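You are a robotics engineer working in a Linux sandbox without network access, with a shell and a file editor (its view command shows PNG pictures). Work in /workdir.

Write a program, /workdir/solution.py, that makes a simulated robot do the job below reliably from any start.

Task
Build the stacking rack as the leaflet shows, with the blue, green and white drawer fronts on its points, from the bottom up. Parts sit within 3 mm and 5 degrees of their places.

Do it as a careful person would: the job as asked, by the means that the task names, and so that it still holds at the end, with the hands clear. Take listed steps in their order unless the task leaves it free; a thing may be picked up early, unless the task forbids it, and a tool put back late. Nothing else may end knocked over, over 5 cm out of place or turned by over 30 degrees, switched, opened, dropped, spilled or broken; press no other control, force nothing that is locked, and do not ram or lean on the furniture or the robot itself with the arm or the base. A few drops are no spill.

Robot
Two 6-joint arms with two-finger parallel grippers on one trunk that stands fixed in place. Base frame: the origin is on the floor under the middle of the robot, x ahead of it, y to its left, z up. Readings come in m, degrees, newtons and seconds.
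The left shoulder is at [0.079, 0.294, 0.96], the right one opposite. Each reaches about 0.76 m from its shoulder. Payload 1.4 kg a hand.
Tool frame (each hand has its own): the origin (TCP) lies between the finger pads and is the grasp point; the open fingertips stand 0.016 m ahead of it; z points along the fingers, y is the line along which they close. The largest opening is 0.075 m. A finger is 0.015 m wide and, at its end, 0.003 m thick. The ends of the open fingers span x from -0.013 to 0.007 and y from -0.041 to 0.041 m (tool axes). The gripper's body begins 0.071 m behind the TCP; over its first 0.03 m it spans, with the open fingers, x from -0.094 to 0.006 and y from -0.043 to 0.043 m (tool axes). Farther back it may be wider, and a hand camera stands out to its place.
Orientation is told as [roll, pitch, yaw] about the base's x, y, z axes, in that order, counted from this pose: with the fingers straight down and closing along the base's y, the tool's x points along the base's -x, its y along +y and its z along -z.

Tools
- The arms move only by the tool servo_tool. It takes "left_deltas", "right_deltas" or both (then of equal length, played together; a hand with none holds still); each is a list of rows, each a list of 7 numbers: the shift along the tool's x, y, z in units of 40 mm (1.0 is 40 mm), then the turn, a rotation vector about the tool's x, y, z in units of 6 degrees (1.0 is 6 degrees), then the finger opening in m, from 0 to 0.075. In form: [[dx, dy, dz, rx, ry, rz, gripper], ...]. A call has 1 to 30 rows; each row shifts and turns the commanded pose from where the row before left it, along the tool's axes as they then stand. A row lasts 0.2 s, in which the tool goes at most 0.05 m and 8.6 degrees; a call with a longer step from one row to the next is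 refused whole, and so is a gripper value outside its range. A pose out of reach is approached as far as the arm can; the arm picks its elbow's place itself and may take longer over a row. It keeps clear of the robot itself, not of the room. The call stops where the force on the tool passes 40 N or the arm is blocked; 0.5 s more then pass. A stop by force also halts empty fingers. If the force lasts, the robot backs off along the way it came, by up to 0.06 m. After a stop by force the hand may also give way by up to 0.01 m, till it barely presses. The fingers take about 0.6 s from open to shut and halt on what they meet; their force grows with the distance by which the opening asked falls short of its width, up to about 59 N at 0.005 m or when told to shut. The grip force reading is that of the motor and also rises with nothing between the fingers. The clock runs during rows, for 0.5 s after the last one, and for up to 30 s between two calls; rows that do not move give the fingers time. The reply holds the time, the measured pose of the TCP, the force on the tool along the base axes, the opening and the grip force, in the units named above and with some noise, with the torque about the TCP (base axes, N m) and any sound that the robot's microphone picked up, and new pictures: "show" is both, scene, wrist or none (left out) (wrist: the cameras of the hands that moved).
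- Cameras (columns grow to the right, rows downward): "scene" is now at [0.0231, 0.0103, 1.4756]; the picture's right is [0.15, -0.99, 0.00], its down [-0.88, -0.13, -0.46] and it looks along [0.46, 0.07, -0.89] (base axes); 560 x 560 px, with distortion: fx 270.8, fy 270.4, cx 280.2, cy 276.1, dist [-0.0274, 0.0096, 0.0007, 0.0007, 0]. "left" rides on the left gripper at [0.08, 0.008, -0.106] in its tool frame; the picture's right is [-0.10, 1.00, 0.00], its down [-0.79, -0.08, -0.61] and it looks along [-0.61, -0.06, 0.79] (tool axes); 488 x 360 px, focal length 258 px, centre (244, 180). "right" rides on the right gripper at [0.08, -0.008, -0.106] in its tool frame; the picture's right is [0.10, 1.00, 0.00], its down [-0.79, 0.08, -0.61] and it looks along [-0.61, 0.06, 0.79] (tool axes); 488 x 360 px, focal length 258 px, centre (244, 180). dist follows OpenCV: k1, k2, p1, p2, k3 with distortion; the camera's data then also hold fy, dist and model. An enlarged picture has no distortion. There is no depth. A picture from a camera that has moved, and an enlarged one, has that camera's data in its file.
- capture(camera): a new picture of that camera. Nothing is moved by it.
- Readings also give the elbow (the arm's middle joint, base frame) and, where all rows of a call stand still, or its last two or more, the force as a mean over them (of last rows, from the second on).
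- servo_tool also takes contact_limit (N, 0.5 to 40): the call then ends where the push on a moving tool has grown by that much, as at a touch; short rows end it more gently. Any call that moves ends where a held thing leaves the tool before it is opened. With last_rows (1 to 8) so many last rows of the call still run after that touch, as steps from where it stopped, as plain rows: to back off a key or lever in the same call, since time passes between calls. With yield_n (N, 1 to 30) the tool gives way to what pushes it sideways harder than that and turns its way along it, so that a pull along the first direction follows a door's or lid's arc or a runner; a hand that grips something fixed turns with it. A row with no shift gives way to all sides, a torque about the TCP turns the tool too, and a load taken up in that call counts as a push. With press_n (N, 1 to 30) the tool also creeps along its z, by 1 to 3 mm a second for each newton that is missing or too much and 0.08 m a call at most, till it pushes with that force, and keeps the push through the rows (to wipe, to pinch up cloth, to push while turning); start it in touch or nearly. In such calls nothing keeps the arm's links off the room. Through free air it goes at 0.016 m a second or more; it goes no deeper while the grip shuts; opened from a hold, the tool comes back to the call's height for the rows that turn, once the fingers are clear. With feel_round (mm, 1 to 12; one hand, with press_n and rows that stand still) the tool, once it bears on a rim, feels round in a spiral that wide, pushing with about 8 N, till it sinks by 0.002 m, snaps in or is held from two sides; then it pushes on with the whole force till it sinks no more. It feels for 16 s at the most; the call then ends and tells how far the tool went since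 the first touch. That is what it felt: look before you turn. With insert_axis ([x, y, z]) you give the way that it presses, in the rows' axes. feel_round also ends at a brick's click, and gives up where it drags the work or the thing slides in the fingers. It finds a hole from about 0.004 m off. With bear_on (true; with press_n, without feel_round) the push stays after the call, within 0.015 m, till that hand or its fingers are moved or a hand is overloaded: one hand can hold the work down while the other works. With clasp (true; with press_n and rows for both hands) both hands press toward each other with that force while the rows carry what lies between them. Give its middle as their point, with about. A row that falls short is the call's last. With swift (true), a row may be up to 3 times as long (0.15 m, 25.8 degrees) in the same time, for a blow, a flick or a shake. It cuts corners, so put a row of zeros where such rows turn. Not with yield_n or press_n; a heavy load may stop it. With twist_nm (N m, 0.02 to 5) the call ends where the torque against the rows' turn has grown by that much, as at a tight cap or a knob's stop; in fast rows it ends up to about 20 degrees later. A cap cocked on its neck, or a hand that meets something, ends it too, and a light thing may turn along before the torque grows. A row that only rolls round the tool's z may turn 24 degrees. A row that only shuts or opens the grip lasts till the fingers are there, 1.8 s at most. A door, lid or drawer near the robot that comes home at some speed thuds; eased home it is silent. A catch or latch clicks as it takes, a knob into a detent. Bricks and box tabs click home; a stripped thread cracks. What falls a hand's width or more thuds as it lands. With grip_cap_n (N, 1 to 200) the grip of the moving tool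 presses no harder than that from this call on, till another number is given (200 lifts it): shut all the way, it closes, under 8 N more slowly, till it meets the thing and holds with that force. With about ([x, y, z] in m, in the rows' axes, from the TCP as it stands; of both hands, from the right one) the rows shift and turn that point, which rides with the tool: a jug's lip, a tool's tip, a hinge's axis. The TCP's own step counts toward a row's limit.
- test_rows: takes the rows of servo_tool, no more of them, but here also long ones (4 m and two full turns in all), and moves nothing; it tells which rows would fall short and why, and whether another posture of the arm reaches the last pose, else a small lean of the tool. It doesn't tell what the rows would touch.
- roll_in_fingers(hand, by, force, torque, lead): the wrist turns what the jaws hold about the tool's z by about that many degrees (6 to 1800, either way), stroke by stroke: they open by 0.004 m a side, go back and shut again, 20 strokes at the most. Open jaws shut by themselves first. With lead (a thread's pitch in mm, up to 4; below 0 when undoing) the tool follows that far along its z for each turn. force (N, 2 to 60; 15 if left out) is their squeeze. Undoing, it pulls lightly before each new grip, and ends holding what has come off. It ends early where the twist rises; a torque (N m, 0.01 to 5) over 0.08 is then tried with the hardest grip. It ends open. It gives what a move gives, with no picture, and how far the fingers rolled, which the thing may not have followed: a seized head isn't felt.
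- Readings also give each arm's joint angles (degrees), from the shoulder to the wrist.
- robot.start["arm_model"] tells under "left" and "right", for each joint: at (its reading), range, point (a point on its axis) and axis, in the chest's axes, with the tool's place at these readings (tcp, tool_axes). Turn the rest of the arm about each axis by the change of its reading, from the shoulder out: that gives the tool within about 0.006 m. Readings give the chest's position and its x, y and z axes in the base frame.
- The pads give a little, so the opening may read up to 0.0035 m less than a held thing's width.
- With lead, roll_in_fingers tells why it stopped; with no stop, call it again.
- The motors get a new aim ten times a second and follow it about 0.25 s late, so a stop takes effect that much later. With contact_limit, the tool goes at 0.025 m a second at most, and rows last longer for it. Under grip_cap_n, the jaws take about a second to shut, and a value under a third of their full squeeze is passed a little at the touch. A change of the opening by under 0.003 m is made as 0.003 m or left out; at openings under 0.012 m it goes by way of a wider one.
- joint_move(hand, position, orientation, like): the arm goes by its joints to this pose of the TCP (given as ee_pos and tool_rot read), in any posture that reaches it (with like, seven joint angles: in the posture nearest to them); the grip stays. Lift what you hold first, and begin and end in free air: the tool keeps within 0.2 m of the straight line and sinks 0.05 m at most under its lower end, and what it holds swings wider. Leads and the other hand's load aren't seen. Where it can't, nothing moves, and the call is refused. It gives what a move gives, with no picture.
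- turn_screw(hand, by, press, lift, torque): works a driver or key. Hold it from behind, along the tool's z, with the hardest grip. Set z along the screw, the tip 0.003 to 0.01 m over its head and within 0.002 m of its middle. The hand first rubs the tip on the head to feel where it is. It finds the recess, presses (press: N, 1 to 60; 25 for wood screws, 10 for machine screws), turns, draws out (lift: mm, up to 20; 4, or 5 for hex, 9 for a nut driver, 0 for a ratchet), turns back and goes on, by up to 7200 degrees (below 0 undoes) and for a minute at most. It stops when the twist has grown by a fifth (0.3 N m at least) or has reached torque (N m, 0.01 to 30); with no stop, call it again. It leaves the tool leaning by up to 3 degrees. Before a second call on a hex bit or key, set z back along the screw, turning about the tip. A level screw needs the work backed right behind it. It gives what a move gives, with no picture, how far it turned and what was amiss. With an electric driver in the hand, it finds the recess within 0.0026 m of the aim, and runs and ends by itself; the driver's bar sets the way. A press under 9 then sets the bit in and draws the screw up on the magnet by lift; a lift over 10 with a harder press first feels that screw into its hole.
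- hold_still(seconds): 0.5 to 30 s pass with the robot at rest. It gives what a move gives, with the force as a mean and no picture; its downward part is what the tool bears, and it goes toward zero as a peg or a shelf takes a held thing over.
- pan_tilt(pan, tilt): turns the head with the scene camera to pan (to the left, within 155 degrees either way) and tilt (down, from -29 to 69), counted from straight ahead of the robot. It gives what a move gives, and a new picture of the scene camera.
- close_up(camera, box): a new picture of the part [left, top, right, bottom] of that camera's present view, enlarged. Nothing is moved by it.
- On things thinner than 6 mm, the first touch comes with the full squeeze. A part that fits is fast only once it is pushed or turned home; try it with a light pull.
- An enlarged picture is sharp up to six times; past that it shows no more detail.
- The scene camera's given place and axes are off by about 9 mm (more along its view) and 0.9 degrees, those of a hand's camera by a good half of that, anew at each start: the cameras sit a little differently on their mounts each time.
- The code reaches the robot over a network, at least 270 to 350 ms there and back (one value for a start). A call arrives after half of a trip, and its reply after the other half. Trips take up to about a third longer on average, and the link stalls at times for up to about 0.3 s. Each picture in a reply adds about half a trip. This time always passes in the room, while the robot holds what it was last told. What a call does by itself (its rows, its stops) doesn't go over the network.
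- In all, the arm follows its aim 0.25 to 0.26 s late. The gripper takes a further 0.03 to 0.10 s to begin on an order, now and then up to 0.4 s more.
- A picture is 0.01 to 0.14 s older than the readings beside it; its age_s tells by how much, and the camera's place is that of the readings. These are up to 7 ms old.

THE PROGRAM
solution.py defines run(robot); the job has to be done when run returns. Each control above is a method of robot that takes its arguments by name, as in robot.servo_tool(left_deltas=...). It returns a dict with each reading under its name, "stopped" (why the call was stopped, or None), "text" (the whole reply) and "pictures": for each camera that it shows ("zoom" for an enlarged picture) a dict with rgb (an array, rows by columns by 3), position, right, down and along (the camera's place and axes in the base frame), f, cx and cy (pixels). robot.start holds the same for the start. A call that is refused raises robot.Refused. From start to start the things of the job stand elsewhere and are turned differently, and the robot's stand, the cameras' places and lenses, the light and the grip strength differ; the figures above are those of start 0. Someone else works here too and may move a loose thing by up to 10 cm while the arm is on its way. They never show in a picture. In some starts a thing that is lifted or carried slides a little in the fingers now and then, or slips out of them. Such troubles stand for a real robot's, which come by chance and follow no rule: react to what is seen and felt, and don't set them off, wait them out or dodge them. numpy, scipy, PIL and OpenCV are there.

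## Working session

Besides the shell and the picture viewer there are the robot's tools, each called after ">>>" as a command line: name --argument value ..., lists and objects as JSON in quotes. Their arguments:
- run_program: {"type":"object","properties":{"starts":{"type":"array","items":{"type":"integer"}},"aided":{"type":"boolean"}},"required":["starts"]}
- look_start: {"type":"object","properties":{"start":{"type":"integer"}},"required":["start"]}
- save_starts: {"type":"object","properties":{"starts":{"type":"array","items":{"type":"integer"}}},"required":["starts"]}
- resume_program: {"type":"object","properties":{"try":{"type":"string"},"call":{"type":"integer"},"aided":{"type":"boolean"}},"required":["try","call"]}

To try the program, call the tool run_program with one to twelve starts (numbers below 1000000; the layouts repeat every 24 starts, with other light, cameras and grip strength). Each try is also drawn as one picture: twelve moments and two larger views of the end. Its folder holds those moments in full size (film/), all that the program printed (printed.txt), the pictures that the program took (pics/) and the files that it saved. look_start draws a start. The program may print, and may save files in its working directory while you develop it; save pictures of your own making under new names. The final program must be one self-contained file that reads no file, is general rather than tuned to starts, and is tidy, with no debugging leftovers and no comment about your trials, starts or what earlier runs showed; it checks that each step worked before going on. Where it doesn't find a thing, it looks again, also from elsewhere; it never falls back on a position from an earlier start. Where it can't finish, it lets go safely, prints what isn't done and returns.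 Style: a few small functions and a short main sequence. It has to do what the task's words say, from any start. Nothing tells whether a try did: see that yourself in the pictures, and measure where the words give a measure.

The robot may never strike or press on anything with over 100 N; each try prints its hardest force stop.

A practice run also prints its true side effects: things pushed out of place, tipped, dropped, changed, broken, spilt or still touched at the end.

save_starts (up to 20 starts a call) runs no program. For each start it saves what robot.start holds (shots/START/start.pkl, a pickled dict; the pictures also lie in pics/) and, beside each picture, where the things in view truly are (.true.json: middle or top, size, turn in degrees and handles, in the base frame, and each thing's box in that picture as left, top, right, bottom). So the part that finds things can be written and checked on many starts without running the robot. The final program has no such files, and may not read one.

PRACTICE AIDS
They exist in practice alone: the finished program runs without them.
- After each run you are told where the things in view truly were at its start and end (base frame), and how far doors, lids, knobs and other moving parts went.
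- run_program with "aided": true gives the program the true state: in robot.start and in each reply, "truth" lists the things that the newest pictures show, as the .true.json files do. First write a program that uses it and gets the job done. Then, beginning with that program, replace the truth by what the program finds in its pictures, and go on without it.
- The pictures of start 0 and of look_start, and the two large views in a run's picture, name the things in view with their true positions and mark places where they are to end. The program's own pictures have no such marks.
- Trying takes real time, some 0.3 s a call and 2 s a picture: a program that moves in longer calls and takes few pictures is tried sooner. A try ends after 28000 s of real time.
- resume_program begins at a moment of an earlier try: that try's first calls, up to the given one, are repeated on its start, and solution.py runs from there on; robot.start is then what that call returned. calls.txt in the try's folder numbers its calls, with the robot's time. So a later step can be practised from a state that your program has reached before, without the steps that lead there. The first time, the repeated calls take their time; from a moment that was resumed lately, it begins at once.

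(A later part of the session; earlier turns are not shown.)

```bash
cd /workdir; cat src/b_shapes.py; diff src_023/b_shapes.py src/b_shapes.py; cat dev/hooks.py dev/full.py dev/x8.py; cat dev/sm.sh dev/lg.sh dev/mf.sh dev/vv.sh
```

```text
# ---------------------------------------------------------------- the parts' shapes (mm)
# An edge is sampled in rows of: point, tangent, the normals of its two faces, and a radius that
# is not zero only where it is the outline of a round surface, whose place depends on the view.
# A solid is a row of: centre, half sizes, and the radius that rounds it as seen from above.

def edge_line(a, b, normal_a=0 * Z, normal_b=0 * Z):
    count = max(2, int(norm(np.subtract(b, a)) / 4))
    points = np.linspace(a, b, count + 2)[1:-1]
    return np.c_[points * MM, np.tile(np.r_[unit(np.subtract(b, a)), normal_a, normal_b, 0], (count, 1))]


def rounded(edges, radius):
    """The outlines of the surfaces that lie at the radius around the edges."""
    return [edge + side * radius * MM * np.eye(13)[12] for edge in edges for side in (-1, 1)]


def frustum_edges(foot, top):
    """The edges between two four-cornered outlines that run anticlockwise."""
    foot, top = np.array(foot, float), np.array(top, float)
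    sides = unit(np.cross(np.roll(foot, -1, 0) - foot, top - foot))
    return [edge for i in range(4) for edge in (edge_line(foot[i - 1], foot[i], -Z, sides[i - 1]),
                                                edge_line(top[i - 1], top[i], Z, sides[i - 1]),
                                                edge_line(foot[i], top[i], sides[i - 1], sides[i]))]


def slab_edges(length, width, height, inset=0.0):
    corners = np.array([[1, 1, 0], [-1, 1, 0], [-1, -1, 0], [1, -1, 0]]) * [length / 2 - inset, width / 2 - inset, 0]
    return frustum_edges(corners + inset * Z, corners + (height - inset) * Z)


def ring_edge(x, y, z, radius, slope_a, slope_b):
    """A circle between two faces; a slope is the angle of a face's normal above the horizon."""
    angles = np.linspace(0, 2 * np.pi, int(8 + 1.6 * radius), endpoint=False)
    out = np.c_[np.cos(angles), np.sin(angles), 0 * angles]
    normals = [out * np.cos(slope * DEG) + Z * np.sin(slope * DEG) for slope in (slope_a, slope_b)]
    return np.c_[(out * radius + [x, y, z]) * MM, np.cross(Z, out), normals[0], normals[1], 0 * angles]


def barrel_edges(x, y, low, high, radius):
    return rounded([edge_line((x, y, low), (x, y, high))], radius)


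def pin_edges(x, y, low, high):
    return [*barrel_edges(x, y, low, high - 2, 5), ring_edge(x, y, high - 1.7, 5, 0, 45),
            ring_edge(x, y, high, 3.3, 90, 90)]


def point_edges(x):
    corners = np.array([X, Y, -X, -Y])
    return frustum_edges(8.1 * corners + [x, 0, 12], 1.7 * corners + [x, 0, 22])


def hole_edges(x):
    return [ring_edge(x, 0, 12, 5.4, 90, 90), ring_edge(x, 0, 0, 5.4, -90, -90)]


def slab(length, width, height):
    return [0, 0, height / 2, length / 2, width / 2, height / 2, 0]


def rod(x, y, low, high, radius):
    return [x, y, (low + high) / 2, 0, 0, (high - low) / 2, radius]


class Shape:
    """The solids and edges of a kind of part, and balls that cover its body."""

    def __init__(self, solids, edges):
        self.solids, self.edges = np.array(solids) * MM, np.concatenate(edges)
        half = self.solids[0, 3:5] + self.solids[0, 6]
        counts = np.ceil(half / (15 * MM)).astype(int)
        x, y = (np.linspace(-1, 1, 2 * n + 1)[1::2] * size for n, size in zip(counts, half))
        z = np.arange(6 * MM, 2 * self.solids[0, 5], 26 * MM)
        self.ground = np.array([[*centre, (half / counts).max()] for centre in itertools.product(x, y, z)])


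def tipped(axis, angle, middle, height):
    """The pose of a part that has tipped over about the axis, with its middle at that height."""
    return shift(z=height * MM) @ turn(axis, angle * DEG) @ shift(z=-middle * MM)


PINS = [(x, y) for x in (-85, 85) for y in (-64, 64)]
POINTS = (-28.5, 28.5)
SHAPES = {
    'base': Shape([slab(230, 176, 20), *(rod(x, y, 20, 48, 5) for x, y in PINS)],
                  [*rounded(slab_edges(230, 176, 20, 2), 2), *(edge for x, y in PINS for edge in pin_edges(x, y, 20, 48))]),
    'rail': Shape([slab(158, 26, 12), *(rod(x, 0, 12, 22, 5) for x in POINTS)],
                  [*slab_edges(158, 26, 12), *hole_edges(-64), *hole_edges(64),
                   *(edge for x in POINTS for edge in point_edges(x))]),
    'tie': Shape([slab(200, 25, 12)], [*slab_edges(200, 25, 12), *hole_edges(-85), *hole_edges(85)]),
    'post': Shape([rod(0, 0, 0, 62, 11), rod(0, 0, 62, 90, 5)],
                  [*barrel_edges(0, 0, 0, 62, 11), ring_edge(0, 0, 0, 11, -90, 0), ring_edge(0, 0, 19, 11, 0, 0),
                   ring_edge(0, 0, 62, 11, 0, 90), *pin_edges(0, 0, 62, 90)]),
    'front': Shape([slab(240, 90, 18), rod(0, 0, 18, 42, 11)],
                   [*rounded(slab_edges(240, 90, 18, 2), 2), *rounded([ring_edge(0, 0, 38.2, 7.9, 0, 90)], 3),
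                    *barrel_edges(0, 0, 29, 39, 10.9), ring_edge(0, 0, 18, 8, 0, 0)]),
}
TIPPED = {'rail': [tipped(0, angle, 6, 13) for angle in (90, -90, 138.5, -138.5)], 'tie': [tipped(0, 90, 6, 12.5)],
          'post': [tipped(1, angle, 31, 11) for angle in (90, -90)]}


# ======================= development hooks
import pickle as _pk, time as _tm, os as _os, traceback as _tb
np.set_printoptions(precision=2, suppress=True, linewidth=200)
_LOG = open('dev.log', 'w') if not globals().get('REPLAY') else None
def log(*a):
    print('[%d]' % Rec.n, *a, file=_LOG, flush=True)
class Rec:
    n = 0; seen = {}
    def __init__(s, robot):
        s._r = robot; s.start = robot.start; s.Refused = robot.Refused; s.truth = robot.start.get('truth')
        s._f = open('calls.pkl', 'wb') if not globals().get('REPLAY') else None
        s._save('start', {}, robot.start); Rec.me = s
    def _save(s, name, k, r):
        if s._f:
            r = dict(r)
            if 'pictures' in r: r['pictures'] = {c: {a: b for a, b in p.items() if a != 'rgb'} for c, p in r['pictures'].items()}
            _pk.dump((name, k, r), s._f); s._f.flush()
    def __getattr__(s, name):
        def f(**k):
            r = getattr(s._r, name)(**k); Rec.n += 1; s._save(name, k, r); s.last = r
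            if r.get('truth'):
                s.truth = r['truth']
                for o in s.truth: Rec.seen[o['name'].split()[0 if 'front' in o['name'] else -1]] = o.get('centre')
            if r.get('stopped') or 'sound' in r.get('text', ''): log('STOP/SOUND', r.get('stopped'), [l for l in r['text'].split('\n') if 'sound' in l])
            return r
        return f
_observe = World.observe
def observe(self, view, balls=NO_BALLS, doubts=(), limit=0.5):
    before = view.camera.pose(); held = [p for p in self.known() if isinstance(p.parent, Arm)]; hb = [p.local for p in held]
    out = _observe(self, view, balls, doubts, limit); d = to_step(invert(before) @ view.camera.pose())
    log('  see cam%.1fmm/%.2f' % (norm(d[:3]) / MM, norm(d[3:]) / DEG), ' '.join('%s%s:%.2f' % ('*' * (p in doubts), tag(p), s) for p, s in out.items()),
        *['inhand %s' % (to_step(invert(b) @ p.local) / [MM, MM, MM, DEG, DEG, DEG]).round(1) for p, b in zip(held, hb)])
    if globals().get('ON_VIEW'): ON_VIEW(self, view, balls, out)
    return out
World.observe = observe
def tag(p): return p.name[:2] + str(p.slot.start // 6 - 1)
class _P(_pk.Pickler):
    def persistent_id(s, o):
        if isinstance(o, type) and globals().get(o.__name__) is o: return o.__name__
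        if isinstance(o, Rec): return 'ROBOT'
class _U(_pk.Unpickler):
    def persistent_load(s, i): return getattr(Rec, 'me', None) if i == 'ROBOT' else globals()[i]
def snapshot(job):
    if not globals().get('REPLAY'):
        _os.makedirs('snap', exist_ok=True)
        with open('snap/%04d.pkl' % (Rec.n + Rec.base), 'wb') as f: _P(f).dump(job)
def restore(path):
    with open(path, 'rb') as f: return _U(f).load()
Rec.base = 0
def _say(name,text):
    f=globals()[name]
    def g(*a,**k):
        log('>>',name,text(*a,**k),'t=%.0f'%Rec.me.last.get('time',0) if hasattr(Rec.me,'_r') and 'last' in vars(Rec.me) else ''); return f(*a,**k)
    globals()[name]=g
def _pitch(T): return np.degrees(np.arccos(-T[2,2]))
_say('clasp',lambda hold,part:'%s %s cost %.1f skew %d pitch %.0f at %s grip %s head %.0f'%(hold.arm.side,tag(part),hold.cost,hold.span>hold.width,_pitch(part.pose()@hold.pose),part.pose()[:3,3].round(3),(hold.grips.poses[hold.row][:3,3]/MM).round(),bearing(hold.pose[:,1])/DEG%180-90))
_say('put',lambda arm,frame,seat,*a,**k:'%s %s'%(tag(arm.held),(frame.pose()@seat)[:3,3].round(3)))
_say('pull',lambda arm,rail,p,h,way:'%s %s %s'%(tag(rail),p,way))
_say('drag',lambda hold,part,P:(lambda goal:'%s %d'%((goal-part.pose())[:3,3],(bearing(goal[:,0])-bearing(part.pose()[:,0]))/DEG))(P[-1]))
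_say('press',lambda hold,part,seat:tag(part))
_say('release',lambda arm,*a,**k:'width %.1f'%(arm.width/MM))
_say('detect_rack',lambda *a:'')
_misfit=misfit
def misfit(part,seat):
    out=_misfit(part,seat); log('  misfit %.1f %.1f'%(out[0]/MM,out[1]/MM)); return out
_print=print
def print(*a,**k):
    if 'file' not in k: log('!!',*a); a=('[%d]'%Rec.n,*a)
    _print(*a,**k)
def _snap(name):
    f=getattr(Job,name)
    def g(self,*a,**k):
        if name in('fit','move_base','rescue'): snapshot(self)
        log('==',name,'done',sum(s.done() for s in self.steps))
        if name=='inspect': _fronts(self,'wrist')
        out=f(self,*a,**k)
        if name=='inspect': _fronts(self,'head'); log('  offs',*['%s %s'%(tag(s.part),((invert(s.seat)@s.part.local)[:3,3]/MM).round(1)) for s in a[0]],out)
        if name=='survey' and self.world.missing(): log('MISSING',*map(tag,self.world.missing()))
        return out
    setattr(Job,name,g)
def _fronts(job,what):
    p=[s.part for s in job.steps if s.kind=='front' and s.part]
    if not p or p[-1].parent is not job.base: return
    p=p[-1]; t=Rec.seen; k=p.name.split()[0]; s=''
    if k in t and 'base' in t: s='true %s'%((np.array(t[k])-t['base'])@job.base.pose()[:3,:2]*1000).round(1)
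    log('FRONT',what,tag(p),(p.local[:2,3]/MM).round(1),s)
for _n in ('inspect','fit','move_base','rescue','survey','seek'): _snap(_n)
_run=run
RESUME=None
def run(robot):
    global RESUME
    robot=Rec(robot)
    try:
        if isinstance(RESUME,list):
            def key(r): return np.ravel([p['position'] for p in (r.get('pictures') or {}).values()] or r['left_ee_pos'])
            def at(run,n):
                f=open('/workdir/runs/%s/calls.pkl'%run,'rb')
                for _ in range(n+1): c=_pk.load(f)
                k=key(c[2]); return np.abs(k-key(robot.start)).max() if len(k)==len(key(robot.start)) else 1e9
            RESUME='/workdir/runs/%s/snap/%04d.pkl'%min(RESUME,key=lambda r:at(*r)); log(RESUME)
        if RESUME:
            job=restore(RESUME); Rec.base=int(RESUME[-8:-4])
            try: globals().get('PRELUDE',lambda job:0)(job); job.build()
            except Trouble as t: print('Giving up',t)
            finally: job.finish()
        else: _run(robot)
    except Exception:
        log(_tb.format_exc()); print('CRASH',_tb.format_exc()[-200:])
    finally:
        log('END calls',Rec.n,'cpu %.0f'%_tm.process_time())
RESUME=[('021_start144', 630), ('021_start145', 417), ('021_start146', 486), ('021_start147', 448), ('021_start148', 480), ('021_start149', 552), ('021_start150', 466), ('021_start151', 454), ('021_start152', 562), ('021_start153', 531), ('021_start154', 610), ('021_start155', 429)]
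def vec(arm):
    part=arm.held; base=arm.world.base
    seats=np.concatenate([base.pose()@s.seat@GRIPS[part.kind].turns for s in JOB.steps if s.kind==part.kind]); T=part.pose()
    s=seats[(norm((seats-T)[:,:3,0])+20*norm((seats-T)[:,:3,3])).argmin()]
    l=unit(arm.pose()[:3,1]*(X+Y)); f=np.cross(l,Z); e=(T-s)[:3,3]*1e3; r=to_step(T@invert(s))[3:]/DEG
    return np.array([e@f,e@l,e[2],r[2],r@l]).round(1)
_ch=check_hold
def check_hold(arm,reply,target=None):
    _ch(arm,reply,target); log('  VEC',vec(arm))
def PRELUDE(job):
    global JOB
    JOB=job
    for s in job.steps: s.descent=DESCENTS[s.kind]
#!/bin/bash
# short story of runs
for d in /workdir/runs/$1; do echo "=== $(basename $d)"; python3 - $d <<'P'
import sys,re
out=[];n=0
for l in open(sys.argv[1]+'/dev.log'):
    m=re.match(r'\[(\d+)\] (.*)',l)
    if not m: continue
    n,t=m.groups(); w=t.split()
    if w[:2]==['>>','clasp']: out.append('\n'*0+'[%s]%s:%s%s'%(n,w[2][0].upper(),w[3],'s'*int(w[7])))
    elif w[:2]==['>>','put']: out.append('>'); tries=0
    elif w[:1]==['misfit']: out[-1]+='.'; last=w[1]+'/'+w[2]
    elif w[:2] in(['>>','drag'],['>>','pull'],['>>','press'],['>>','topple']): out.append('[%s]'%n+t[3:].upper().split('T=')[0])
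    elif w[:1]==['!!']: out.append('[%s]'%n+t.replace('Trouble: ','').replace('the ','')[:90])
    elif w[:2]==['FRONT','head']: out.append('{%s}'%t[11:].replace('  ',' ').replace('[ ','['))
    elif w[:2] in(['==','seek'],['>>','detect_rack']) or w[0]=='MISSING': out.append('[%s]'%n+t[:40])
    elif w[:2]==['==','survey']: out.append('S')
    elif w[0] in('STOP/SOUND','END','FINAL'): out.append('[%s]'%n+t[:24]+'..'+t[45:90] if w[0]!='END' else t)
print(' '.join(out))
P
done
#!/bin/bash
# lg.sh RUN from to [width]: compact log
awk -F'[][]' -v a=$2 -v b=$3 '$2>=a && $2<=b' /workdir/runs/$1/dev.log | sed 's/inhand/ih/; s/  */ /g' | cut -c1-${4:-150}
#!/bin/bash
# mf.sh RUN from to: misfits only
awk -F'[][]' -v a=$2 -v b=$3 '$2>=a && $2<=b' /workdir/runs/$1/dev.log | grep -v " see " | sed 's/  */ /g; s/ misfit //' | cut -c1-110 | tr '\n' ' '; echo
#!/bin/bash
grep -v " see \|misfit" /workdir/runs/$1/dev.log | sed 's/  */ /g; s/ VEC //; s/\[ /[/g; s/ \]/]/g' | cut -c1-90 | tr '\n' ' ' | fold -w 230; echo
```

```bash
cd /workdir; diff -r src_023 src; cat src/f_survey.py
```

```text
diff -r src_023/c_filter.py src/c_filter.py
89a90,92
>     def ends(self, pose):
>         return apply(pose, np.outer([-0.8, 0.8], X) * self.shape.solids[0, 3])
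> 
diff -r src_023/d_vision.py src/d_vision.py
46,47c46
<         offsets = radius * unit(np.cross(tangents, sight))
<         points, normals = points + offsets, np.array([normal_a, normal_b])
---
>         normals = np.array([normal_a, normal_b])
48a48,49
>         offsets = radius * unit(np.where((widths > 2).all(0)[:, None], normal_a + normal_b, np.cross(tangents, sight)))
>         points = points + offsets
diff -r src_023/g_arm.py src/g_arm.py
5a6
> BEARING = np.array([0.25, 0.25, 1.0])                       # N, the part of a push that the readings miss
51c52
<         self.aim = self.reading(start)
---
>         self.flex, self.aim = Angles(belief, 0 * DRIFT), self.reading(start)
64c65
<         return q + self.offset.value + self.drift.value
---
>         return q + self.offset.value + self.drift.value + self.flex.value
76c77,78
<         out[:, self.offset.slot] = out[:, self.drift.slot] = adjoint(self.root.pose()) @ self.linkage.screws(self.true(self.q))
---
>         screws = adjoint(self.root.pose()) @ self.linkage.screws(self.true(self.q))
>         out[:, self.offset.slot] = out[:, self.drift.slot] = out[:, self.flex.slot] = screws
80c82
<         return self.linkage.inverse(invert(self.root.pose()) @ poses) - self.true(0)
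---
>         return self.linkage.inverse(invert(self.root.pose()) @ poses) - self.offset.value - self.drift.value
112a115,118
>     def bends(self, q, point):
>         """How far each joint gives under a force at the point, for each of the force's three parts."""
>         return self.linkage.screws(self.true(q)).T @ np.r_[np.eye(3), np.cross(point, np.eye(3)).T] / STIFFNESS[:, None]
> 
117,118c123,129
<         force, centre = WEIGHTS[self.held.kind] * Z, (self.pose(q) @ self.held.local)[:3, 3]
<         return self.linkage.screws(self.true(q)).T @ np.r_[force, np.cross(centre, force)] / STIFFNESS
---
>         return self.bends(q, (self.pose(q) @ self.held.local)[:3, 3])[:, 2] * WEIGHTS[self.held.kind]
> 
>     def strain(self):
>         """Allows, until the next move, for the flex that the readings miss while the held part bears on something."""
>         for end in self.held.ends(self.held.pose()):
>             bends = self.bends(self.q, end) * BEARING
>             self.world.belief.loosen(self.flex, bends @ bends.T)
157c168,169
<         self.drift.value *= keep
---
>         self.drift.value, self.flex.value = keep * self.drift.value, np.zeros(6)
>         self.world.belief.loosen(self.flex, 0, 0.0)
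diff -r src_023/i_hands.py src/i_hands.py
93,95c93
<     half = 0.8 * part.shape.solids[0, 3]
<     ends = np.array([[-half, 0, 0], [half, 0, 0]])
<     misses = apply(part.pose(), ends) - apply(seat, ends)
---
>     misses = part.ends(part.pose()) - part.ends(seat)


# ---------------------------------------------------------------- finding things from above

WOOD, STEEL = (0.55, -0.07, 0.05), (0.55, -0.47, -0.01)
UNPLACED = spread(20, 20, 0.1, 0.05, 0.05, 5)
# Tint against the table (light, red over blue, green); length, width and height of that face; poses.
LOOKS = {
    'blue front': [((-0.05, -0.89, -0.03), (240, 90, 18), [np.eye(4)])],
    'green front': [((0.52, -0.38, 0.10), (240, 90, 18), [np.eye(4)])],
    'white front': [((0.90, -0.42, 0.01), (240, 90, 18), [np.eye(4)])],
    'base': [(WOOD, (230, 176, 20), [np.eye(4)])],
    'tie': [((0.28, 0.40, -0.16), (200, 25, 12), [np.eye(4), *TIPPED['tie']])],
    'rail': [(WOOD, (158, 26, 12), [np.eye(4), *TIPPED['rail']])],
    'post': [(STEEL, (20, 20, 62), [np.eye(4)]), (STEEL, (62, 18, 14), TIPPED['post'])],
}


def top_view(view, height):
    """The picture laid on a level plane, as tints against the table; NaN outside the picture."""
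    local = apply(invert(view.camera.pose()), np.dstack([GRID, np.full(GRID.shape[:2], height)]).reshape(-1, 3))
    pixels = view.project(local).reshape(GRID.shape).astype(np.float32)
    light = np.log(cv2.remap(cv2.GaussianBlur(view.rgb, (0, 0), 0.8), pixels, None, cv2.INTER_LINEAR) + np.float32(1))
    tints = light @ np.array([[1 / 3, 1, -0.5], [1 / 3, 0, 1], [1 / 3, -1, -0.5]], np.float32)
    tints[~view.shows(pixels)] = np.nan
    middle = tints[(np.abs(GRID - [0.55, 0.15]) < [0.25, 0.55]).all(-1)]
    return tints - np.nanmedian(middle[middle[:, 1] >= np.nanpercentile(middle[:, 1], 25)], 0)


def likeness(tints, tint):
    """How near the tints are to a part's; steel varies much in brightness."""
    tolerance = np.float32([0.36 if tint is STEEL else 0.22, 0.16, 0.06])
    return np.nan_to_num(np.exp(-norm((tints - np.float32(tint)) / tolerance) ** 4 / 4))


def patches(likely, length, width):
    """Places and headings at which a patch of that size stands out, the clearest first."""
    half = np.array([length, width]) * MM / 2 / CELL
    steps = np.arange(-int(norm(half + 3)), int(norm(half + 3)) + 1)
    offsets = np.stack(np.meshgrid(steps, steps, indexing='ij'), -1)
    best, headings = np.zeros_like(likely), np.zeros_like(likely)
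    for heading in np.arange(0, 180, 4 if length > width else 180) * DEG:
        beyond = np.abs(offsets @ turn(2, heading)[:2, :2]) - half
        beyond = beyond.max(-1) if length > width else norm(offsets) - half[0]
        inside, rim = beyond < 0, (beyond > 0.8) & (beyond < 3)
        score = cv2.filter2D(likely, -1, (inside / inside.sum() - rim / rim.sum()).astype(np.float32))
        headings[score > best] = heading
        best = np.maximum(best, score)
    while best.max() > 0.3:
        cell = np.unravel_index(best.argmax(), best.shape)
        place = shift(*GRID[cell]) @ turn(2, headings[cell])
        yield place
        best[(np.abs((GRID - GRID[cell]) @ place[:2, :2]) < np.maximum(half * CELL * 0.8, 0.012)).all(-1)] = 0


def sightings(world, view, name, balls=NO_BALLS, level=0.0):
    """Poses at which unknown parts of that name lie at that level: found by colour, confirmed by their edges."""
    shape, floor = SHAPES[name.split()[-1]], world.table.pose() @ shift(z=level)
    for tint, (length, width, height), rests in LOOKS[name]:
        likely = likeness(top_view(view, floor[2, 3] + height * MM), tint) * (world.inland > 0) * (world.leeway > 0.03)
        for place in itertools.islice(patches(likely, length, width), 24):
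            solids, place = world.solids(), floor @ place
            foot, face = apply(place, np.outer([4, height], Z) * MM)
            if solids.distance(foot, 0.1) > 0 and not solids.hide(view.camera.pose()[:3, 3], face[None])[0]:
                fits = [try_pose(world, view, shape, place, rest, balls) for rest in rests]
                share, pose = max(fits, key=lambda fit: fit[0] + 0.15 * fit[1][2, 2].clip(0))
                if share > 0.65:
                    yield pose


def try_pose(world, view, shape, place, rest, balls):
    """How well the shape fits at about that place, and where exactly."""
    pose = place @ rest
    outline = view.outline(shape, pose, Solids([(shape, pose), *map(Part.placed, world.known())]), balls)
    if len(outline[0]) < 30:
        return 0.0, pose
    from_place, from_table = adjoint(invert(rest)), adjoint(invert(pose) @ world.table.pose())
    cov = from_place @ spread(4, 4, 0.1, 0.05, 0.05, 3) @ from_place.T
    share, step = view.fit(pose, *outline, cov + from_table @ world.relation(view, world.table)[1] @ from_table.T, cov)[:2]
    step = adjoint(rest) @ step
    return share, place @ shift(*step[:2]) @ turn(2, step[5]) @ rest


def adopt(world, view, part, pose, balls):
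    """Takes the part to be lying on the table at that pose."""
    part.attach(world.table, pose, UNPLACED, upright(pose))
    part.found, part.step, part.misses, part.laid = True, None, 0, False
    world.align(view, part, view.outline(*part.placed(), world.solids(), balls), near=True)


def detect(world, view, names, balls=NO_BALLS):
    """Seeks the missing parts of those names on the table."""
    for name in names:
        missing = sorted((part for part in world.missing() if part.name == name), key=lambda part: bool(part.step))
        for part, pose in zip(missing, sightings(world, view, name, balls)):
            adopt(world, view, part, pose, balls)


def lies_otherwise(world, view, part, share, balls):
    """Whether a close view shows a rail or tie to lie on another of its faces; if so, that is adopted."""
    if share > 0.8 or part.kind not in ('rail', 'tie') or part.parent is not world.table:
        return False
    middle = part.pose() @ shift(z=6 * MM)
    place = world.table.pose() @ shift(*middle[:2, 3]) @ turn(2, bearing(middle[:, 0]))
    part.found = False
    fits = [try_pose(world, view, part.shape, place, rest, balls) for rest in (np.eye(4), *TIPPED[part.kind])]
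    part.found = True
    best, pose = max(fits, key=lambda fit: fit[0])
    if best < max(0.7, share + 0.12) or pose[:, 2] @ middle[:, 2] > 0.9:
        return False
    adopt(world, view, part, pose, balls)
    return True


def detect_rack(world, view):
    """Seeks a rack that is no longer in its place, by its topmost plate."""
    base = world.base
    rack = [base, *(part for part in world.known() if part.parent is base)]
    plate = max((part for part in rack if part.kind in ('base', 'front')), key=lambda part: part.pose()[2, 3])
    lift = invert(base.pose()) @ plate.pose()
    for part in rack:
        part.found = False
    for pose in itertools.islice(sightings(world, view, plate.name, level=lift[2, 3]), 1):
        pose = pose @ turn(2, np.pi * (pose[:, 0] @ plate.pose()[:, 0] < 0)) @ shift(z=-lift[2, 3])
        base.attach(world.table, pose, UNPLACED / 100, pose)
    for part in rack:
        part.found = True


def first_line(mask):
    """The straight line on which most rows of the mask begin."""
    rows = np.flatnonzero(mask.any(1))[::3]
    return np.poly1d(siegelslopes(mask[rows].argmax(1), rows)[:2])


def map_table(world, view):
    """Maps how far each spot is from the table's edges and from tall things that are not parts."""
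    top = world.table.pose()[2, 3]
    light, red, green = np.moveaxis(np.nan_to_num(top_view(view, top), nan=9), -1, 0)
    bare = (np.abs(light + 0.1) < 0.45) & (np.abs(red) < 0.2) & (np.abs(green) < 0.08)
    points = np.dstack([GRID, np.full(GRID.shape[:2], top + MM)]).reshape(-1, 3)
    covered = world.solids().hide(view.camera.pose()[:3, 3], points).reshape(bare.shape)
    usual = bare | (cv2.dilate(covered.astype(np.uint8), np.ones((7, 7))) > 0)
    wide = cv2.morphologyEx(cv2.medianBlur(usual.astype(np.uint8), 5), cv2.MORPH_OPEN, np.ones((25, 25)))
    labels = cv2.connectedComponents(wide)[1]
    wide = labels == np.bincount(labels[covered], minlength=1).argmax()
    rows = slice(cells(np.array([0.7, 0]))[0])
    row, column = np.indices(wide.shape)
    table = ((row > first_line(wide.T)(column)) & (column > first_line(wide[rows])(row))
             & (column[:, ::-1] > first_line(wide[rows, ::-1])(row))).astype(np.uint8)
    strange = cv2.morphologyEx(cv2.medianBlur(table & ~usual, 5), cv2.MORPH_OPEN, np.ones((13, 13)))
    world.inland = cv2.distanceTransform(table, cv2.DIST_L2, 5) * CELL
    world.leeway = cv2.distanceTransform(1 - strange, cv2.DIST_L2, 5).clip(0, 100) * CELL


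def mosaic(robot, camera, columns, rows, width, height):
    """One sharp picture, pieced together from enlarged pictures of the boxes at those columns and rows."""
    tiles = [robot.close_up(camera=camera, box=[u, v, u + width, v + height])['pictures']['zoom']
             for v in rows for u in columns]
    f, middle = tiles[1]['f'], np.array([900.0, 600.0])
    rgb = np.zeros((1200, 1800, 3), np.uint8)
    for tile in tiles:
        scale = f / tile['f']
        warp = np.c_[scale * np.eye(2), middle - 0.5 - scale * (np.array([tile['cx'], tile['cy']]) - 0.5)]
        cv2.warpAffine(tile['rgb'], warp, rgb.shape[1::-1], rgb, cv2.INTER_LINEAR, cv2.BORDER_TRANSPARENT)
    left, top, width, height = cv2.boundingRect(rgb.max(2))
    return dict(tiles[1], rgb=rgb[top:top + height, left:left + width], cx=middle[0] - left, cy=middle[1] - top)


def camera_pose(picture):
    pose = shift(*picture['position'])
    pose[:3, :3] = Rotation.from_matrix(np.stack([picture[key] for key in ('right', 'down', 'along')], 1)).as_matrix()
    return pose
```

```bash
cd /workdir; cp src_023/d_vision.py src_023/g_arm.py src/; cd dev; ./sm.sh '021*' | fold -w 240
```

```text
=== 021_start144
[30]L:ti4 >.. [46]R:ti5 >.. [65]DRAG [-0.09 -0.03  0.  ] -45  [65]L:ba0 S [99]L:ra10 >...... [122]L:ra11 >..... S [145]L:bl1 >... S {bl1 [0.3 0.2] true [-0. -0.]} [166]L:po13 >....... [187]L:po15 >.... [203]L:po14 >.... [219]L:po18 >..... S
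 {bl1 [0.4 0.4] true [-0. -0.]} [244]L:ra8 >.... [262]L:ra7s >...... S {bl1 [0.2 0.2] true [-0. -0.]} [289]L:gr2 >.... S {gr2 [0.3 0.7] true [-0.1 -0.1]} [311]L:po12 >....... [333]L:po16 >.. [345]!! post has slipped. >.. S [361]L:po16 >....
. [378]R:po17 >... [394]R:po19 >...... S {gr2 [-0.4 1. ] true [-0.1 -0. ]} [419]L:ra6s >.... [439]L:ti5 [448]PULL RA9 [0.03 0.  ] [-0.05 -0.02 -0.  ]  >........................ [494]!! tie cannot be lined up. >... S [512]L:ti5 [520]PULL RA9
 [0.03 0.  ] [-0.09 -0.04 -0.  ]  >............. [543]!! tie cannot be lined up. >... S [561]L:ra9s >........ S {gr2 [-0.1 0.9] true [-0.1 0.1]} [596]L:wh3 [599]!! white front is not where it was expected. S [607]L:wh3 >..... S {wh3 [0.4 -0
.3] } [630]L:ti5 >......................... [689]!! tie does not go home. >... S [706]L:ti5 >............... [748]L:ti4 >.. [765]L:ti4 >.. [779]L:ti4 >.. [794]L:ti4 >.. [808]L:ti4 >.. [822]L:ti4 >.. [837]L:ti4 >.. [851]L:ti4 >.. [865]L:ti4 
>.. [879]L:ti4 >.. [893]L:ti4 >.. [907]L:ti4 >.. [921]L:ti4 >... [938]L:ti4 >.. [952]L:ti4 >... [967]L:ti4 >.. [982]L:ti4 [988]STOP/SOUND stopped in ro..held thing left the tool; the commanded pose  [989]!! left arm fell short: stopped in r
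ow 8 (left hand): held thing left tool; commanded pose S [998]L:ti4 >.. [1013]L:ti4 >.. [1029]L:ti4 >.. [1043]L:ti4 >... [1058]L:ti4 >.. [1072]L:ti4 >.. [1087]L:ti4 >.. [1101]L:ti4 >.. [1116]L:ti4 >.. [1130]L:ti4 >.. [1144]L:ti4 >.. [1158]L
:ti4 >.. [1172]L:ti4 >.. [1187]L:ti4 >.. [1201]L:ti4 >.. [1215]L:ti4 >.. [1229]L:ti4 >... [1244]L:ti4 [1250]STOP/SOUND stopped in ro..held thing left the tool; the commanded pose  [1251]!! left arm fell short: stopped in row 8 (left hand): 
held thing left tool; commanded pose S [1260]L:ti4 >.. [1275]L:ti4 >.. [1289]L:ti4 >.. [1303]!! Giving up: work makes no headway. [1304]!! Not fitted: tie. END calls 1304 cpu 152
=== 021_start145
[30]L:ti4 >.. [44]DRAG [-0.09 -0.03 -0.  ] 31  [44]L:ba0 S [78]L:ra7 >.... [95]L:ra11 >.... S [117]L:bl1 >.... S {bl1 [0.4 0.6] true [-0. 0.]} [139]L:po13 >..... [157]R:po17 >.... [176]L:po12 >.... [192]L:po14 >.... S {bl1 [0.4 1. ] true [-
0. 0.]} [215]L:ra8 >... [231]L:ra9 >... S {bl1 [0.3 0.9] true [-0. 0.]} [253]L:gr2 >.... S {gr2 [-0.4 0.3] true [-0.  0.1]} [276]L:po16 >.... [294]R:po18 >.... [311]L:po15 >... [330]R:po19 >.... S {gr2 [-0.4 0.5] true [-0.4 -0.8]} [353]R:ra
10 >... [367]R:ra6s >.... S {gr2 [-0.6 0.3] true [-0.4 -0.8]} [390]L:wh3 >..... S {wh3 [-1.4 -1.1] } [417]L:ti4 >.... [433]L:ti5 >.... S {wh3 [-2.2 -2.1] } [456]L:wh3 >...... S {wh3 [0.5 -0.7] } [480]!! The rack is built. END calls 480 cpu 
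54
=== 021_start146
[30]L:bl1 >.. [45]L:ti4 >.. [59]DRAG [-0.03  0.07 -0.  ] -35  [59]L:ba0 S [92]L:ra9 >.... [108]L:ra10 >..... S [132]L:ra6s >.. [148]L:bl1 >..... S {bl1 [0.7 0.9] true [0.2 1.4]} [171]L:po12 >... [189]L:po19 >... [205]L:po15 >... [219]L:po13
 >.... S {bl1 [0.7 1. ] true [0.2 1.4]} [241]L:ra6 >... [257]L:ra11 >... S {bl1 [-0.  0.8] true [0.2 1.4]} [278]L:gr2 >.... S {gr2 [0.5 -0.5] true [0.7 0.5]} [300]L:po14 >... [316]L:po16 >... [332]R:po18 >... [347]R:po17 >.... S {gr2 [0. -0
.3] true [0.7 0.6]} [370]L:ra7s >.... [387]L:ti4 [396]PULL RA8 [0.03 0.  ] [-0.09  0.03 -0.  ]  >........ >.. [424]L:ra8s [430]!! fingers cannot be brought to rail. S [439]L:ra8s >.... S {gr2 [-0. -0.2] true [0.7 0.6]} [464]L:wh3 >.... S {w
h3 [0.9 -0.3] } [486]L:ti4 >.......... [513]L:ti5 >.. [527]L:ti5 >.. [541]L:ti5 >.. [555]L:ti5 >.. [569]L:ti5 >.. [583]L:ti5 >.. [597]L:ti5 >.. [612]L:ti5 >.. [626]L:ti5 >.. [640]L:ti5 >.. [654]L:ti5 >.. [668]L:ti5 >.. [682]L:ti5 >.. [698]L
:ti5 >.. [712]L:ti5 >.. [726]L:ti5 >.. [740]L:ti5 >.. [754]L:ti5 >.. [768]L:ti5 >.. [782]L:ti5 >.. [797]L:ti5 >.. [811]L:ti5 >.. [826]L:ti5 >.. [840]L:ti5 >.. [854]L:ti5 >.. [868]L:ti5 >.. [882]L:ti5 >.. [896]L:ti5 >... [912]L:ti5 >.. [927]
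L:ti5 >.. [941]L:ti5 >.. [956]L:ti5 >.. [970]L:ti5 >.. [984]L:ti5 >.. [998]L:ti5 >.. [1012]L:ti5 >.. [1027]L:ti5 >.. [1041]L:ti5 >.. [1055]L:ti5 >.. [1069]!! Giving up: work makes no headway. [1071]!! Not fitted: tie. END calls 1071 cpu 131
=== 021_start147
[30]L:ti4 >.. [45]DRAG [-0.04  0.04  0.  ] -27  [45]L:ba0 [47]!! base is not where it was expected. S [55]>> detect_rack  t=0 [55]DRAG [-0.01 -0.03  0.  ] 5  [55]L:ba0 S [80]L:ra9 >...... [102]L:ra8 >..... S [125]R:ti5 >.. [143]L:bl1 >.....
 S {bl1 [-0.2 0.9] true [0.3 0.9]} [166]L:po12 >..... [183]L:po13 >.... [198]L:po18 >... [212]L:po14 >.... S {bl1 [-0.2 1.3] true [0.3 1. ]} [235]L:ra11 >.... [250]L:ra6s >.... S {bl1 [-0.4 1.2] true [0.3 1. ]} [272]L:gr2 >.... S {gr2 [-0.2
 3.7] true [-0.2 3.2]} [295]L:gr2 >... S {gr2 [0.6 -1. ] true [0.7 -1.2]} [316]L:po19 >.... [332]L:po16 >... [347]R:po17 >..... [364]R:po15 >... S {gr2 [0.3 -0.5] true [0.7 -1.2]} [387]L:ra10 >.... [403]L:ra7s >.... S {gr2 [0.3 -0.7] true [
0.7 -1.1]} [425]L:wh3 >.... S {wh3 [0.3 -0.4] } [448]L:ti4 >... [464]L:ti5 >........ S {wh3 [-0.8 -2.9] } [498]L:wh3 >... S {wh3 [-0.2 0.3] } [519]!! The rack is built. END calls 519 cpu 62
=== 021_start148
[30]L:ti4 >.. [44]DRAG [-0.08  0.    0.  ] 33  [44]L:ba0 S [79]L:ra10 >..... [96]L:ra11 [98]!! rail is not where it was expected. S [106]L:ra11 >..... S [130]L:bl1 >...... S {bl1 [1.1 1.9] true [1.8 2.4]} [154]L:bl1 >...... S {bl1 [-0.5 1.3
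] true [-0.2 1.4]} [183]L:po13 >.... [200]L:po12 >... [215]L:po17 >... [230]L:po15 >..... S {bl1 [-0.6 1.2] true [-0.2 1.4]} [255]L:ra9 >.... [271]L:ra7 >.... S {bl1 [-0.9 1.4] true [-0.2 1.4]} [294]L:gr2 >..... S {gr2 [0.5 -0.3] true [0.7 
-0.6]} [317]L:po14 >.... [335]L:po16 >... [351]L:po19 >.... [366]L:po18 >.... S {gr2 [-0.2 0.3] true [-0.1 0. ]} [388]L:ra8s >........ [414]R:ra6s >.. [433]L:ra6 >.... S {gr2 [0.4 0.2] true [-0.1 0. ]} [457]L:wh3 >.... S {wh3 [0.2 -1.1] } [
480]L:ti4 >............... [523]L:ti5 >... S {wh3 [-0.3 -1.8] } [545]L:wh3 >..... S {wh3 [0.3 1.2] } [568]!! The rack is built. END calls 568 cpu 74
=== 021_start149
[30]L:ti4 >.. [44]DRAG [-0.03  0.07 -0.  ] -35  [44]L:ba0 S [78]L:ra10 >....... [101]L:ra11 >... S [123]L:bl1 >... [138]L:gr2 >.. [153]L:bl1 >...... S {bl1 [-0.8 1.9] true [-1.2 1.6]} [178]L:bl1 >...... S {bl1 [0.2 0.2] true [-0.8 -0.6]} [2
03]L:po12 >..... [222]L:po17 >... [237]L:po19 >.... [254]L:po14 >.... S {bl1 [0. -0.1] true [-0.8 -0.6]} [279]L:ra6 >..... [297]L:ra8 >.... S {bl1 [-0.1 -0.3] true [-0.8 -0.6]} [320]L:gr2 >..... S {gr2 [0.4 0.8] true [-0.1 -0. ]} [344]L:po1
6 >.... [361]L:po18 >.... [378]L:po15 >..... [396]L:po13 >.... S {gr2 [0.2 0.9] true [-0.1 -0. ]} [421]L:ti4 [427]STOP/SOUND stopped in ro..held thing left the tool; the commanded pose  [428]!! left arm fell short: stopped in row 8 (left ha
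nd): held thing left tool; commanded pose S [437]L:ti5 [445]PULL RA7 [-0.03 -0.  ] [-0.1   0.01 -0.  ]  >... >.... [465]L:ra7s >..... [481]L:ti5 [489]PULL RA9 [-0.03 -0.  ] [-0.15  0.05 -0.  ]  >.. >.... [508]L:ra9 >... S {gr2 [0.5 0.3] tru
e [-0.2 0. ]} [529]L:wh3 >..... S {wh3 [0.5 -0.9] } [552]L:ti5 >.......... [583]L:ti4 >.. [598]L:ti4 >.. [615]L:ti4 >.. [629]L:ti4 >... [644]L:ti4 >.. [658]L:ti4 >.. [672]L:ti4 >.. [688]L:ti4 >.. [702]L:ti4 >.. [719]L:ti4 >.. [733]L:ti4 >..
 [747]L:ti4 >.. [762]L:ti4 >.. [777]L:ti4 > [786]STOP/SOUND stopped in ro..held thing left the tool; the commanded pose  [787]!! left arm fell short: stopped in row 4 (left hand): held thing left tool; commanded pose S [796]L:ti4 >... S {wh
3 [0.9 -1.6] } [819]L:wh3 >...... S {wh3 [1.3 -1.1] } [843]!! The rack is built. END calls 843 cpu 112
=== 021_start150
[30]L:ti4 >.. [45]DRAG [-0.02 -0.05  0.  ] 27  [45]L:ba0 [48]!! base is not where it was expected. S [56]>> detect_rack  t=0 [56]DRAG [ 0.03 -0.04  0.  ] 20  [56]L:ba0 S [90]L:ra9 >..... [107]L:ra11 >.... S [130]L:bl1 >... S {bl1 [-0.3 0.7]
 true [-0.5 1.3]} [151]L:po14 >........ [173]R:po13 >..... [191]L:po15 >... [207]L:po12 >.... S {bl1 [-0.2 0.4] true [-0.5 1.4]} [230]R:ra6 >... [247]L:ra8 >... S {bl1 [-0.2 0.6] true [-0.5 1.4]} [269]L:gr2 >...... S {gr2 [0. 0.5] true [0. 
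0.1]} [293]L:po16 >... [310]R:po17 >.... [325]R:po18 >.. [342]L:po18 >............ [379]R:po19 >... S {gr2 [-0.1 0.9] true [0.4 1.1]} [404]R:ra10 >... [421]L:ra7s >... S {gr2 [-0.2 0.6] true [0.4 1.1]} [444]L:wh3 >.... S {wh3 [-0.2 0. ] } [
466]L:ti4 >.... [481]L:ti5 [489]!! fingers missed tie. S [497]L:ti5 >.. [513]L:ti5 >.. [530]L:ti5 >.. [544]L:ti5 >.. [559]L:ti5 >.. [573]L:ti5 >.. [587]L:ti5 >.. [601]L:ti5 [607]STOP/SOUND stopped in ro..held thing left the tool; the comman
ded pose  [608]!! left arm fell short: stopped in row 8 (left hand): held thing left tool; commanded pose S [617]L:ti5 >.. [632]L:ti5 >.. [646]L:ti5 >.. [661]L:ti5 >.. [675]L:ti5 >.. [689]L:ti5 >.. [703]L:ti5 >.. [717]L:ti5 > [726]STOP/SOUN
D stopped in ro..held thing left the tool; the commanded pose  [727]!! left arm fell short: stopped in row 5 (left hand): held thing left tool; commanded pose S [736]L:ti5 >.. [750]L:ti5 >.. [766]L:ti5 >.. [780]L:ti5 >.. [796]L:ti5 >.. [810
]L:ti5 >.. [824]L:ti5 >.. [839]L:ti5 >.. [853]L:ti5 >.. [869]L:ti5 >.. [883]L:ti5 >.. [897]L:ti5 >.. [911]L:ti5 >.. [925]L:ti5 >.. [940]L:ti5 [946]STOP/SOUND stopped in ro..held thing left the tool; the commanded pose  [947]!! left arm fell
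 short: stopped in row 8 (left hand): held thing left tool; commanded pose S [956]L:ti5 >.. [971]L:ti5 >.. [985]L:ti5 >... [1000]L:ti5 >.. [1014]L:ti5 >.. [1028]L:ti5 >.. [1042]L:ti5 >.. [1056]!! Giving up: work makes no headway. [1057]!! N
ot fitted: tie. END calls 1057 cpu 117
=== 021_start151
[30]L:ti4 >.. [45]DRAG [-0.03  0.07 -0.  ] -35  [45]L:ba0 S [78]L:ra9 >... [94]L:ra8 >... S [115]L:bl1 >... S {bl1 [0.5 0.8] true [0.3 1.4]} [136]L:po13 >... [152]L:po19 >.... [167]L:po14 >.... [183]L:po17 >.... S {bl1 [0.3 0.9] true [0.3 1
.4]} [205]L:ra11 >.... [221]L:ra10 >... S {bl1 [0.2 0.6] true [0.3 1.4]} [243]L:gr2 >.... S {gr2 [-0.2 2.5] true [0.1 3.7]} [266]L:gr2 >.... S {gr2 [-0.1 -0.1] true [0. 0.1]} [288]L:po15 >.... [305]L:po18 >... [320]L:po16 >... [335]L:po12 >
... S {gr2 [-0.5 0.1] true [-0.  0.1]} [357]L:ra7s >......... [387]L:ti4 [394]PULL RA6 [0.03 0.  ] [-0.1   0.03 -0.  ]  >... >.. [408]L:ra6s >.... S {gr2 [-0.6 -0.3] true [-0.  0.1]} [431]L:wh3 >.... S {wh3 [1.2 0.1] } [454]L:ti4 >....... [
478]L:ti5 >.... S {wh3 [1.7 -1.9] } [502]L:wh3 >.... S {wh3 [0.9 -0.3] } [525]!! The rack is built. END calls 525 cpu 68
=== 021_start152
[30]L:ti4 >.. [45]L:ra9 [47]!! rail is not where it was expected. S [56]L:ra9 >.. [72]DRAG [-0.27  0.11 -0.  ] -342  [72]L:ba0 S [137]L:ra9 >... [152]L:ra10 >... S [173]L:bl1 >... S {bl1 [-0.6 -0.2] true [-0.3 -1. ]} [194]L:po13 >... [212]L
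:po14 >.... [229]R:po12 >.... [247]L:po16 >..... S {bl1 [-0.6 -0.3] true [-0.3 -0.9]} [272]L:ra8 >... [288]R:ra7 > [300]STOP/SOUND stopped in ro.. held thing left the tool; the commanded pose [301]!! right arm fell short: stopped in row 6 (
right hand): held thing left tool; commanded po S [311]R:ra7 >...... S {bl1 [-0.3 -0.3] true [-0.3 -0.9]} [337]L:gr2 >.... S {gr2 [0.6 -0.7] true [0.7 -1.2]} [362]L:po19 >...... [382]L:po15 >...... [401]R:po18 >.... [417]R:po17 >.... S {gr2
 [0.8 -0.8] true [0.8 -1.2]} [440]R:ra6 >.. [457]L:ra6 >....... [482]R:ti5 [490]PULL RA11 [0.03 0.  ] [-0.16 -0.04 -0.  ]  >... >.. S [512]R:ra11 >.... S {gr2 [0.8 -0.6] true [0.8 -1.2]} [536]L:wh3 >....... S {wh3 [-0.9 -0.2] true [55.5 -23
8.4]} [562]L:ti5 > [573]!! base is not where it was expected. >.. S [589]>> detect_rack  t=0 [589]L:ti4 >... [603]L:ti5 >... S {wh3 [1.9 -0.2] true [-55.5 238.4]} [624]L:wh3 >..... S {wh3 [0.1 0.8] true [-55.3 238.4]} [647]!! The rack is bu
ilt. END calls 647 cpu 79
=== 021_start153
[30]DRAG [-0.02  0.04  0.  ] 15  [30]L:ba0 S [56]L:ra10 >.... [74]L:ra11 >...... S [102]L:bl1 >... S {bl1 [-0.6 -1.1] true [-0.5 -0.9]} [123]L:po18 >..... [142]R:po13 >..... [162]L:po16 >..... [185]R:po17 >... S {bl1 [-0.3 -0.7] true [-0.4 
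-0.9]} [208]L:ra9 >..... [227]R:ra7s >...... S {bl1 [-0.5 -0.6] true [-0.5 -0.9]} [257]L:gr2 >..... S {gr2 [0.6 -0.7] true [0.8 -0.4]} [281]L:po19 >....... [303]R:po12 >.... [321]L:po14 >.... [339]R:po15 >.... S {gr2 [0.4 -0.6] true [0.4 -1
.3]} [364]R:ra6 >... [379]R:ti5 [387]PULL RA8 [-0.03 -0.  ] [-0.14 -0.07 -0.  ]  >.. >... [401]R:ra8 [403]!! rail is not where it was expected. S [412]R:ti5 [419]STOP/SOUND stopped in ro.. held thing left the tool; the commanded pose [420]!
! right arm fell short: stopped in row 6 (right hand): held thing left tool; commanded po S [430]R:ti4 [439]PULL RA8 [-0.03 -0.  ] [-0.09 -0.05 -0.  ]  >.. >... S [460]R:ra8 >.... S {gr2 [0.1 -0.8] true [0.2 -1.2]} [485]L:wh3 >.... S {wh3 [
-1.9 -1.5] } [508]L:wh3 >.... S {wh3 [-0. -0.8] } [531]L:ti5 >.... [548]L:ti4 >......... S {wh3 [-1.4 -1.7] } [580]L:wh3 >..... S {wh3 [-0.3 1. ] } [603]!! The rack is built. END calls 603 cpu 76
=== 021_start154
[30]L:ti4 >.. [44]DRAG [-0.05 -0.01 -0.  ] 19  [44]L:ba0 S [77]L:ra11 [81]!! rail is not where it was expected. S [90]L:ra11 >.... [106]L:ra7 >.... S [129]L:bl1 >.... S {bl1 [-0.9 -0.3] true [-1.4 -0.5]} [151]L:po19 >... [168]R:po13 >.... [
185]L:po16 >... [203]R:po12 >.... S {bl1 [-0.8 0.4] true [-1.3 -0.4]} [226]R:ra10 >........ [251]R:ra8 >...... S {bl1 [-1.2 0.5] true [-1.  0.5]} [276]L:gr2 >.... S {gr2 [-0.7 -0.3] true [-1.5 -0.3]} [299]L:po14 >.... [317]R:po18 >..... [33
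4]R:po17 >...... [351]R:po15 >.... S {gr2 [-0.9 0.1] true [-1.5 -0.3]} [375]R:ti5 [384]PULL RA6 [0.03 0.  ] [-0.16 -0.03 -0.  ]  >... >... [399]R:ra6s [401]!! rail is not where it was expected. S [410]R:ra6s >... [427]R:ti5 [434]PULL RA9 [-
0.03 -0.  ] [-0.09 -0.05 -0.  ]  > [435]STOP/SOUND stopped in ro..e held thing left the tool; the commanded pos [436]!! right arm fell short: stopped in row 10 (right hand): held thing left tool; commanded p S [446]R:ti5 [454]PULL RA9 [-0.0
3 -0.  ] [-0.09 -0.05 -0.  ]  >... >.. [468]R:ra9 [470]!! rail is not where it was expected. S [479]R:ti5 [487]PULL RA9 [-0.03 -0.  ] [-0.02 -0.04 -0.  ]  >... >.. S [509]MISSING ra9 [509]== seek done 15 [527]!! a rail was not to be seen. S
 [535]R:ra9 >...... S {gr2 [-0.5 -0.1] true [-0.7 -0.4]} [565]L:wh3 >..... S {wh3 [-2.6 -0.8] } [589]L:wh3 >... S {wh3 [-0.4 -0.7] } [610]L:ti5 >.................... [663]!! tie does not go home. >... S [680]L:ti5 >.................... [732
]!! tie does not go home. >... S [749]L:ti5 >......... [778]L:ti4 >.. [793]L:ti4 >.. [807]L:ti4 >.. [821]L:ti4 >.. [835]L:ti4 >.. [849]L:ti4 >.. [863]L:ti4 >.. [879]L:ti4 >.. [893]L:ti4 >.. [907]L:ti4 >.. [921]L:ti4 >.. [935]L:ti4 >.. [949]
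L:ti4 >.. [963]L:ti4 >.. [977]L:ti4 >.. [991]L:ti4 >.. [1005]L:ti4 >.. [1019]L:ti4 >.. [1033]L:ti4 >.. [1047]L:ti4 >.. [1061]L:ti4 >.. [1075]L:ti4 >.. [1090]L:ti4 >.. [1105]L:ti4 >.. [1121]L:ti4 >.. [1135]L:ti4 >.. [1149]L:ti4 >.. [1164]L:t
i4 >.. [1178]L:ti4 >.. [1192]L:ti4 >.. [1206]L:ti4 >.. [1221]L:ti4 >.. [1235]L:ti4 >.. [1250]L:ti4 >.. [1265]L:ti4 >.. [1280]L:ti4 >.. [1294]L:ti4 >.. [1308]!! Giving up: work makes no headway. [1309]!! Not fitted: tie. END calls 1309 cpu 1
63
=== 021_start155
[30]L:ra11 [33]!! rail is not where it was expected. S [42]L:ra11 >........ [62]L:ra9 >.... S [84]L:bl1 >.... S {bl1 [-0.2 -0.2] true [-0. 0.]} [107]L:po13 >.... [123]L:po12 >.... [139]L:po15 >..... [156]L:po14 >... S {bl1 [-0.1 0.8] true [
-0. 0.]} [177]L:ra10 >..... [196]R:ra7 [207]STOP/SOUND stopped in ro.. held thing left the tool; the commanded pose [208]!! right arm fell short: stopped in row 1 (right hand): held thing left tool; commanded po S [218]R:ra6 >... S {bl1 [-0
.1 0.8] true [-0. 0.]} [241]L:gr2 >..... S {gr2 [0.6 -0.5] true [0.8 -0.4]} [266]L:po16 >..... [286]R:po18 >.... [303]L:po17 >.... [322]R:po19 >... S {gr2 [0.3 -0.4] true [0.8 -0.4]} [346]R:ra8 >... [363]R:ra7 >.. [382]L:ra7 >.... S {gr2 [0
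.1 -0.3] true [0.8 -0.3]} [405]L:wh3 >..... S {wh3 [0.2 -0.7] } [429]L:ti5 >................ [467]L:ti4 >.. [482]L:ti4 >.. [497]L:ti4 >.. [512]L:ti4 >.. [527]L:ti4 >.. [541]L:ti4 >.. [555]L:ti4 >.. [569]L:ti4 >.. [583]L:ti4 >.. [597]L:ti4 >
.. [611]L:ti4 >.. [625]L:ti4 >.. [640]L:ti4 >.. [654]L:ti4 >.. [668]L:ti4 >.. [682]L:ti4 >.. [697]L:ti4 >.. [712]L:ti4 >... [727]L:ti4 >.. [741]L:ti4 >.. [755]L:ti4 >.. [770]L:ti4 >.. [784]L:ti4 >.. [799]L:ti4 >.. [813]L:ti4 >.. [827]L:ti4 
>... [842]L:ti4 >.. [857]L:ti4 >.. [871]L:ti4 >.. [886]L:ti4 >.. [901]L:ti4 >... [917]L:ti4 >.. [931]L:ti4 >.. [945]L:ti4 >.. [960]L:ti4 >.. [976]L:ti4 >.. [990]L:ti4 >.. [1004]L:ti4 >.. [1018]L:ti4 >.. [1032]!! Giving up: work makes no hea
dway. [1033]!! Not fitted: tie. END calls 1033 cpu 116
```

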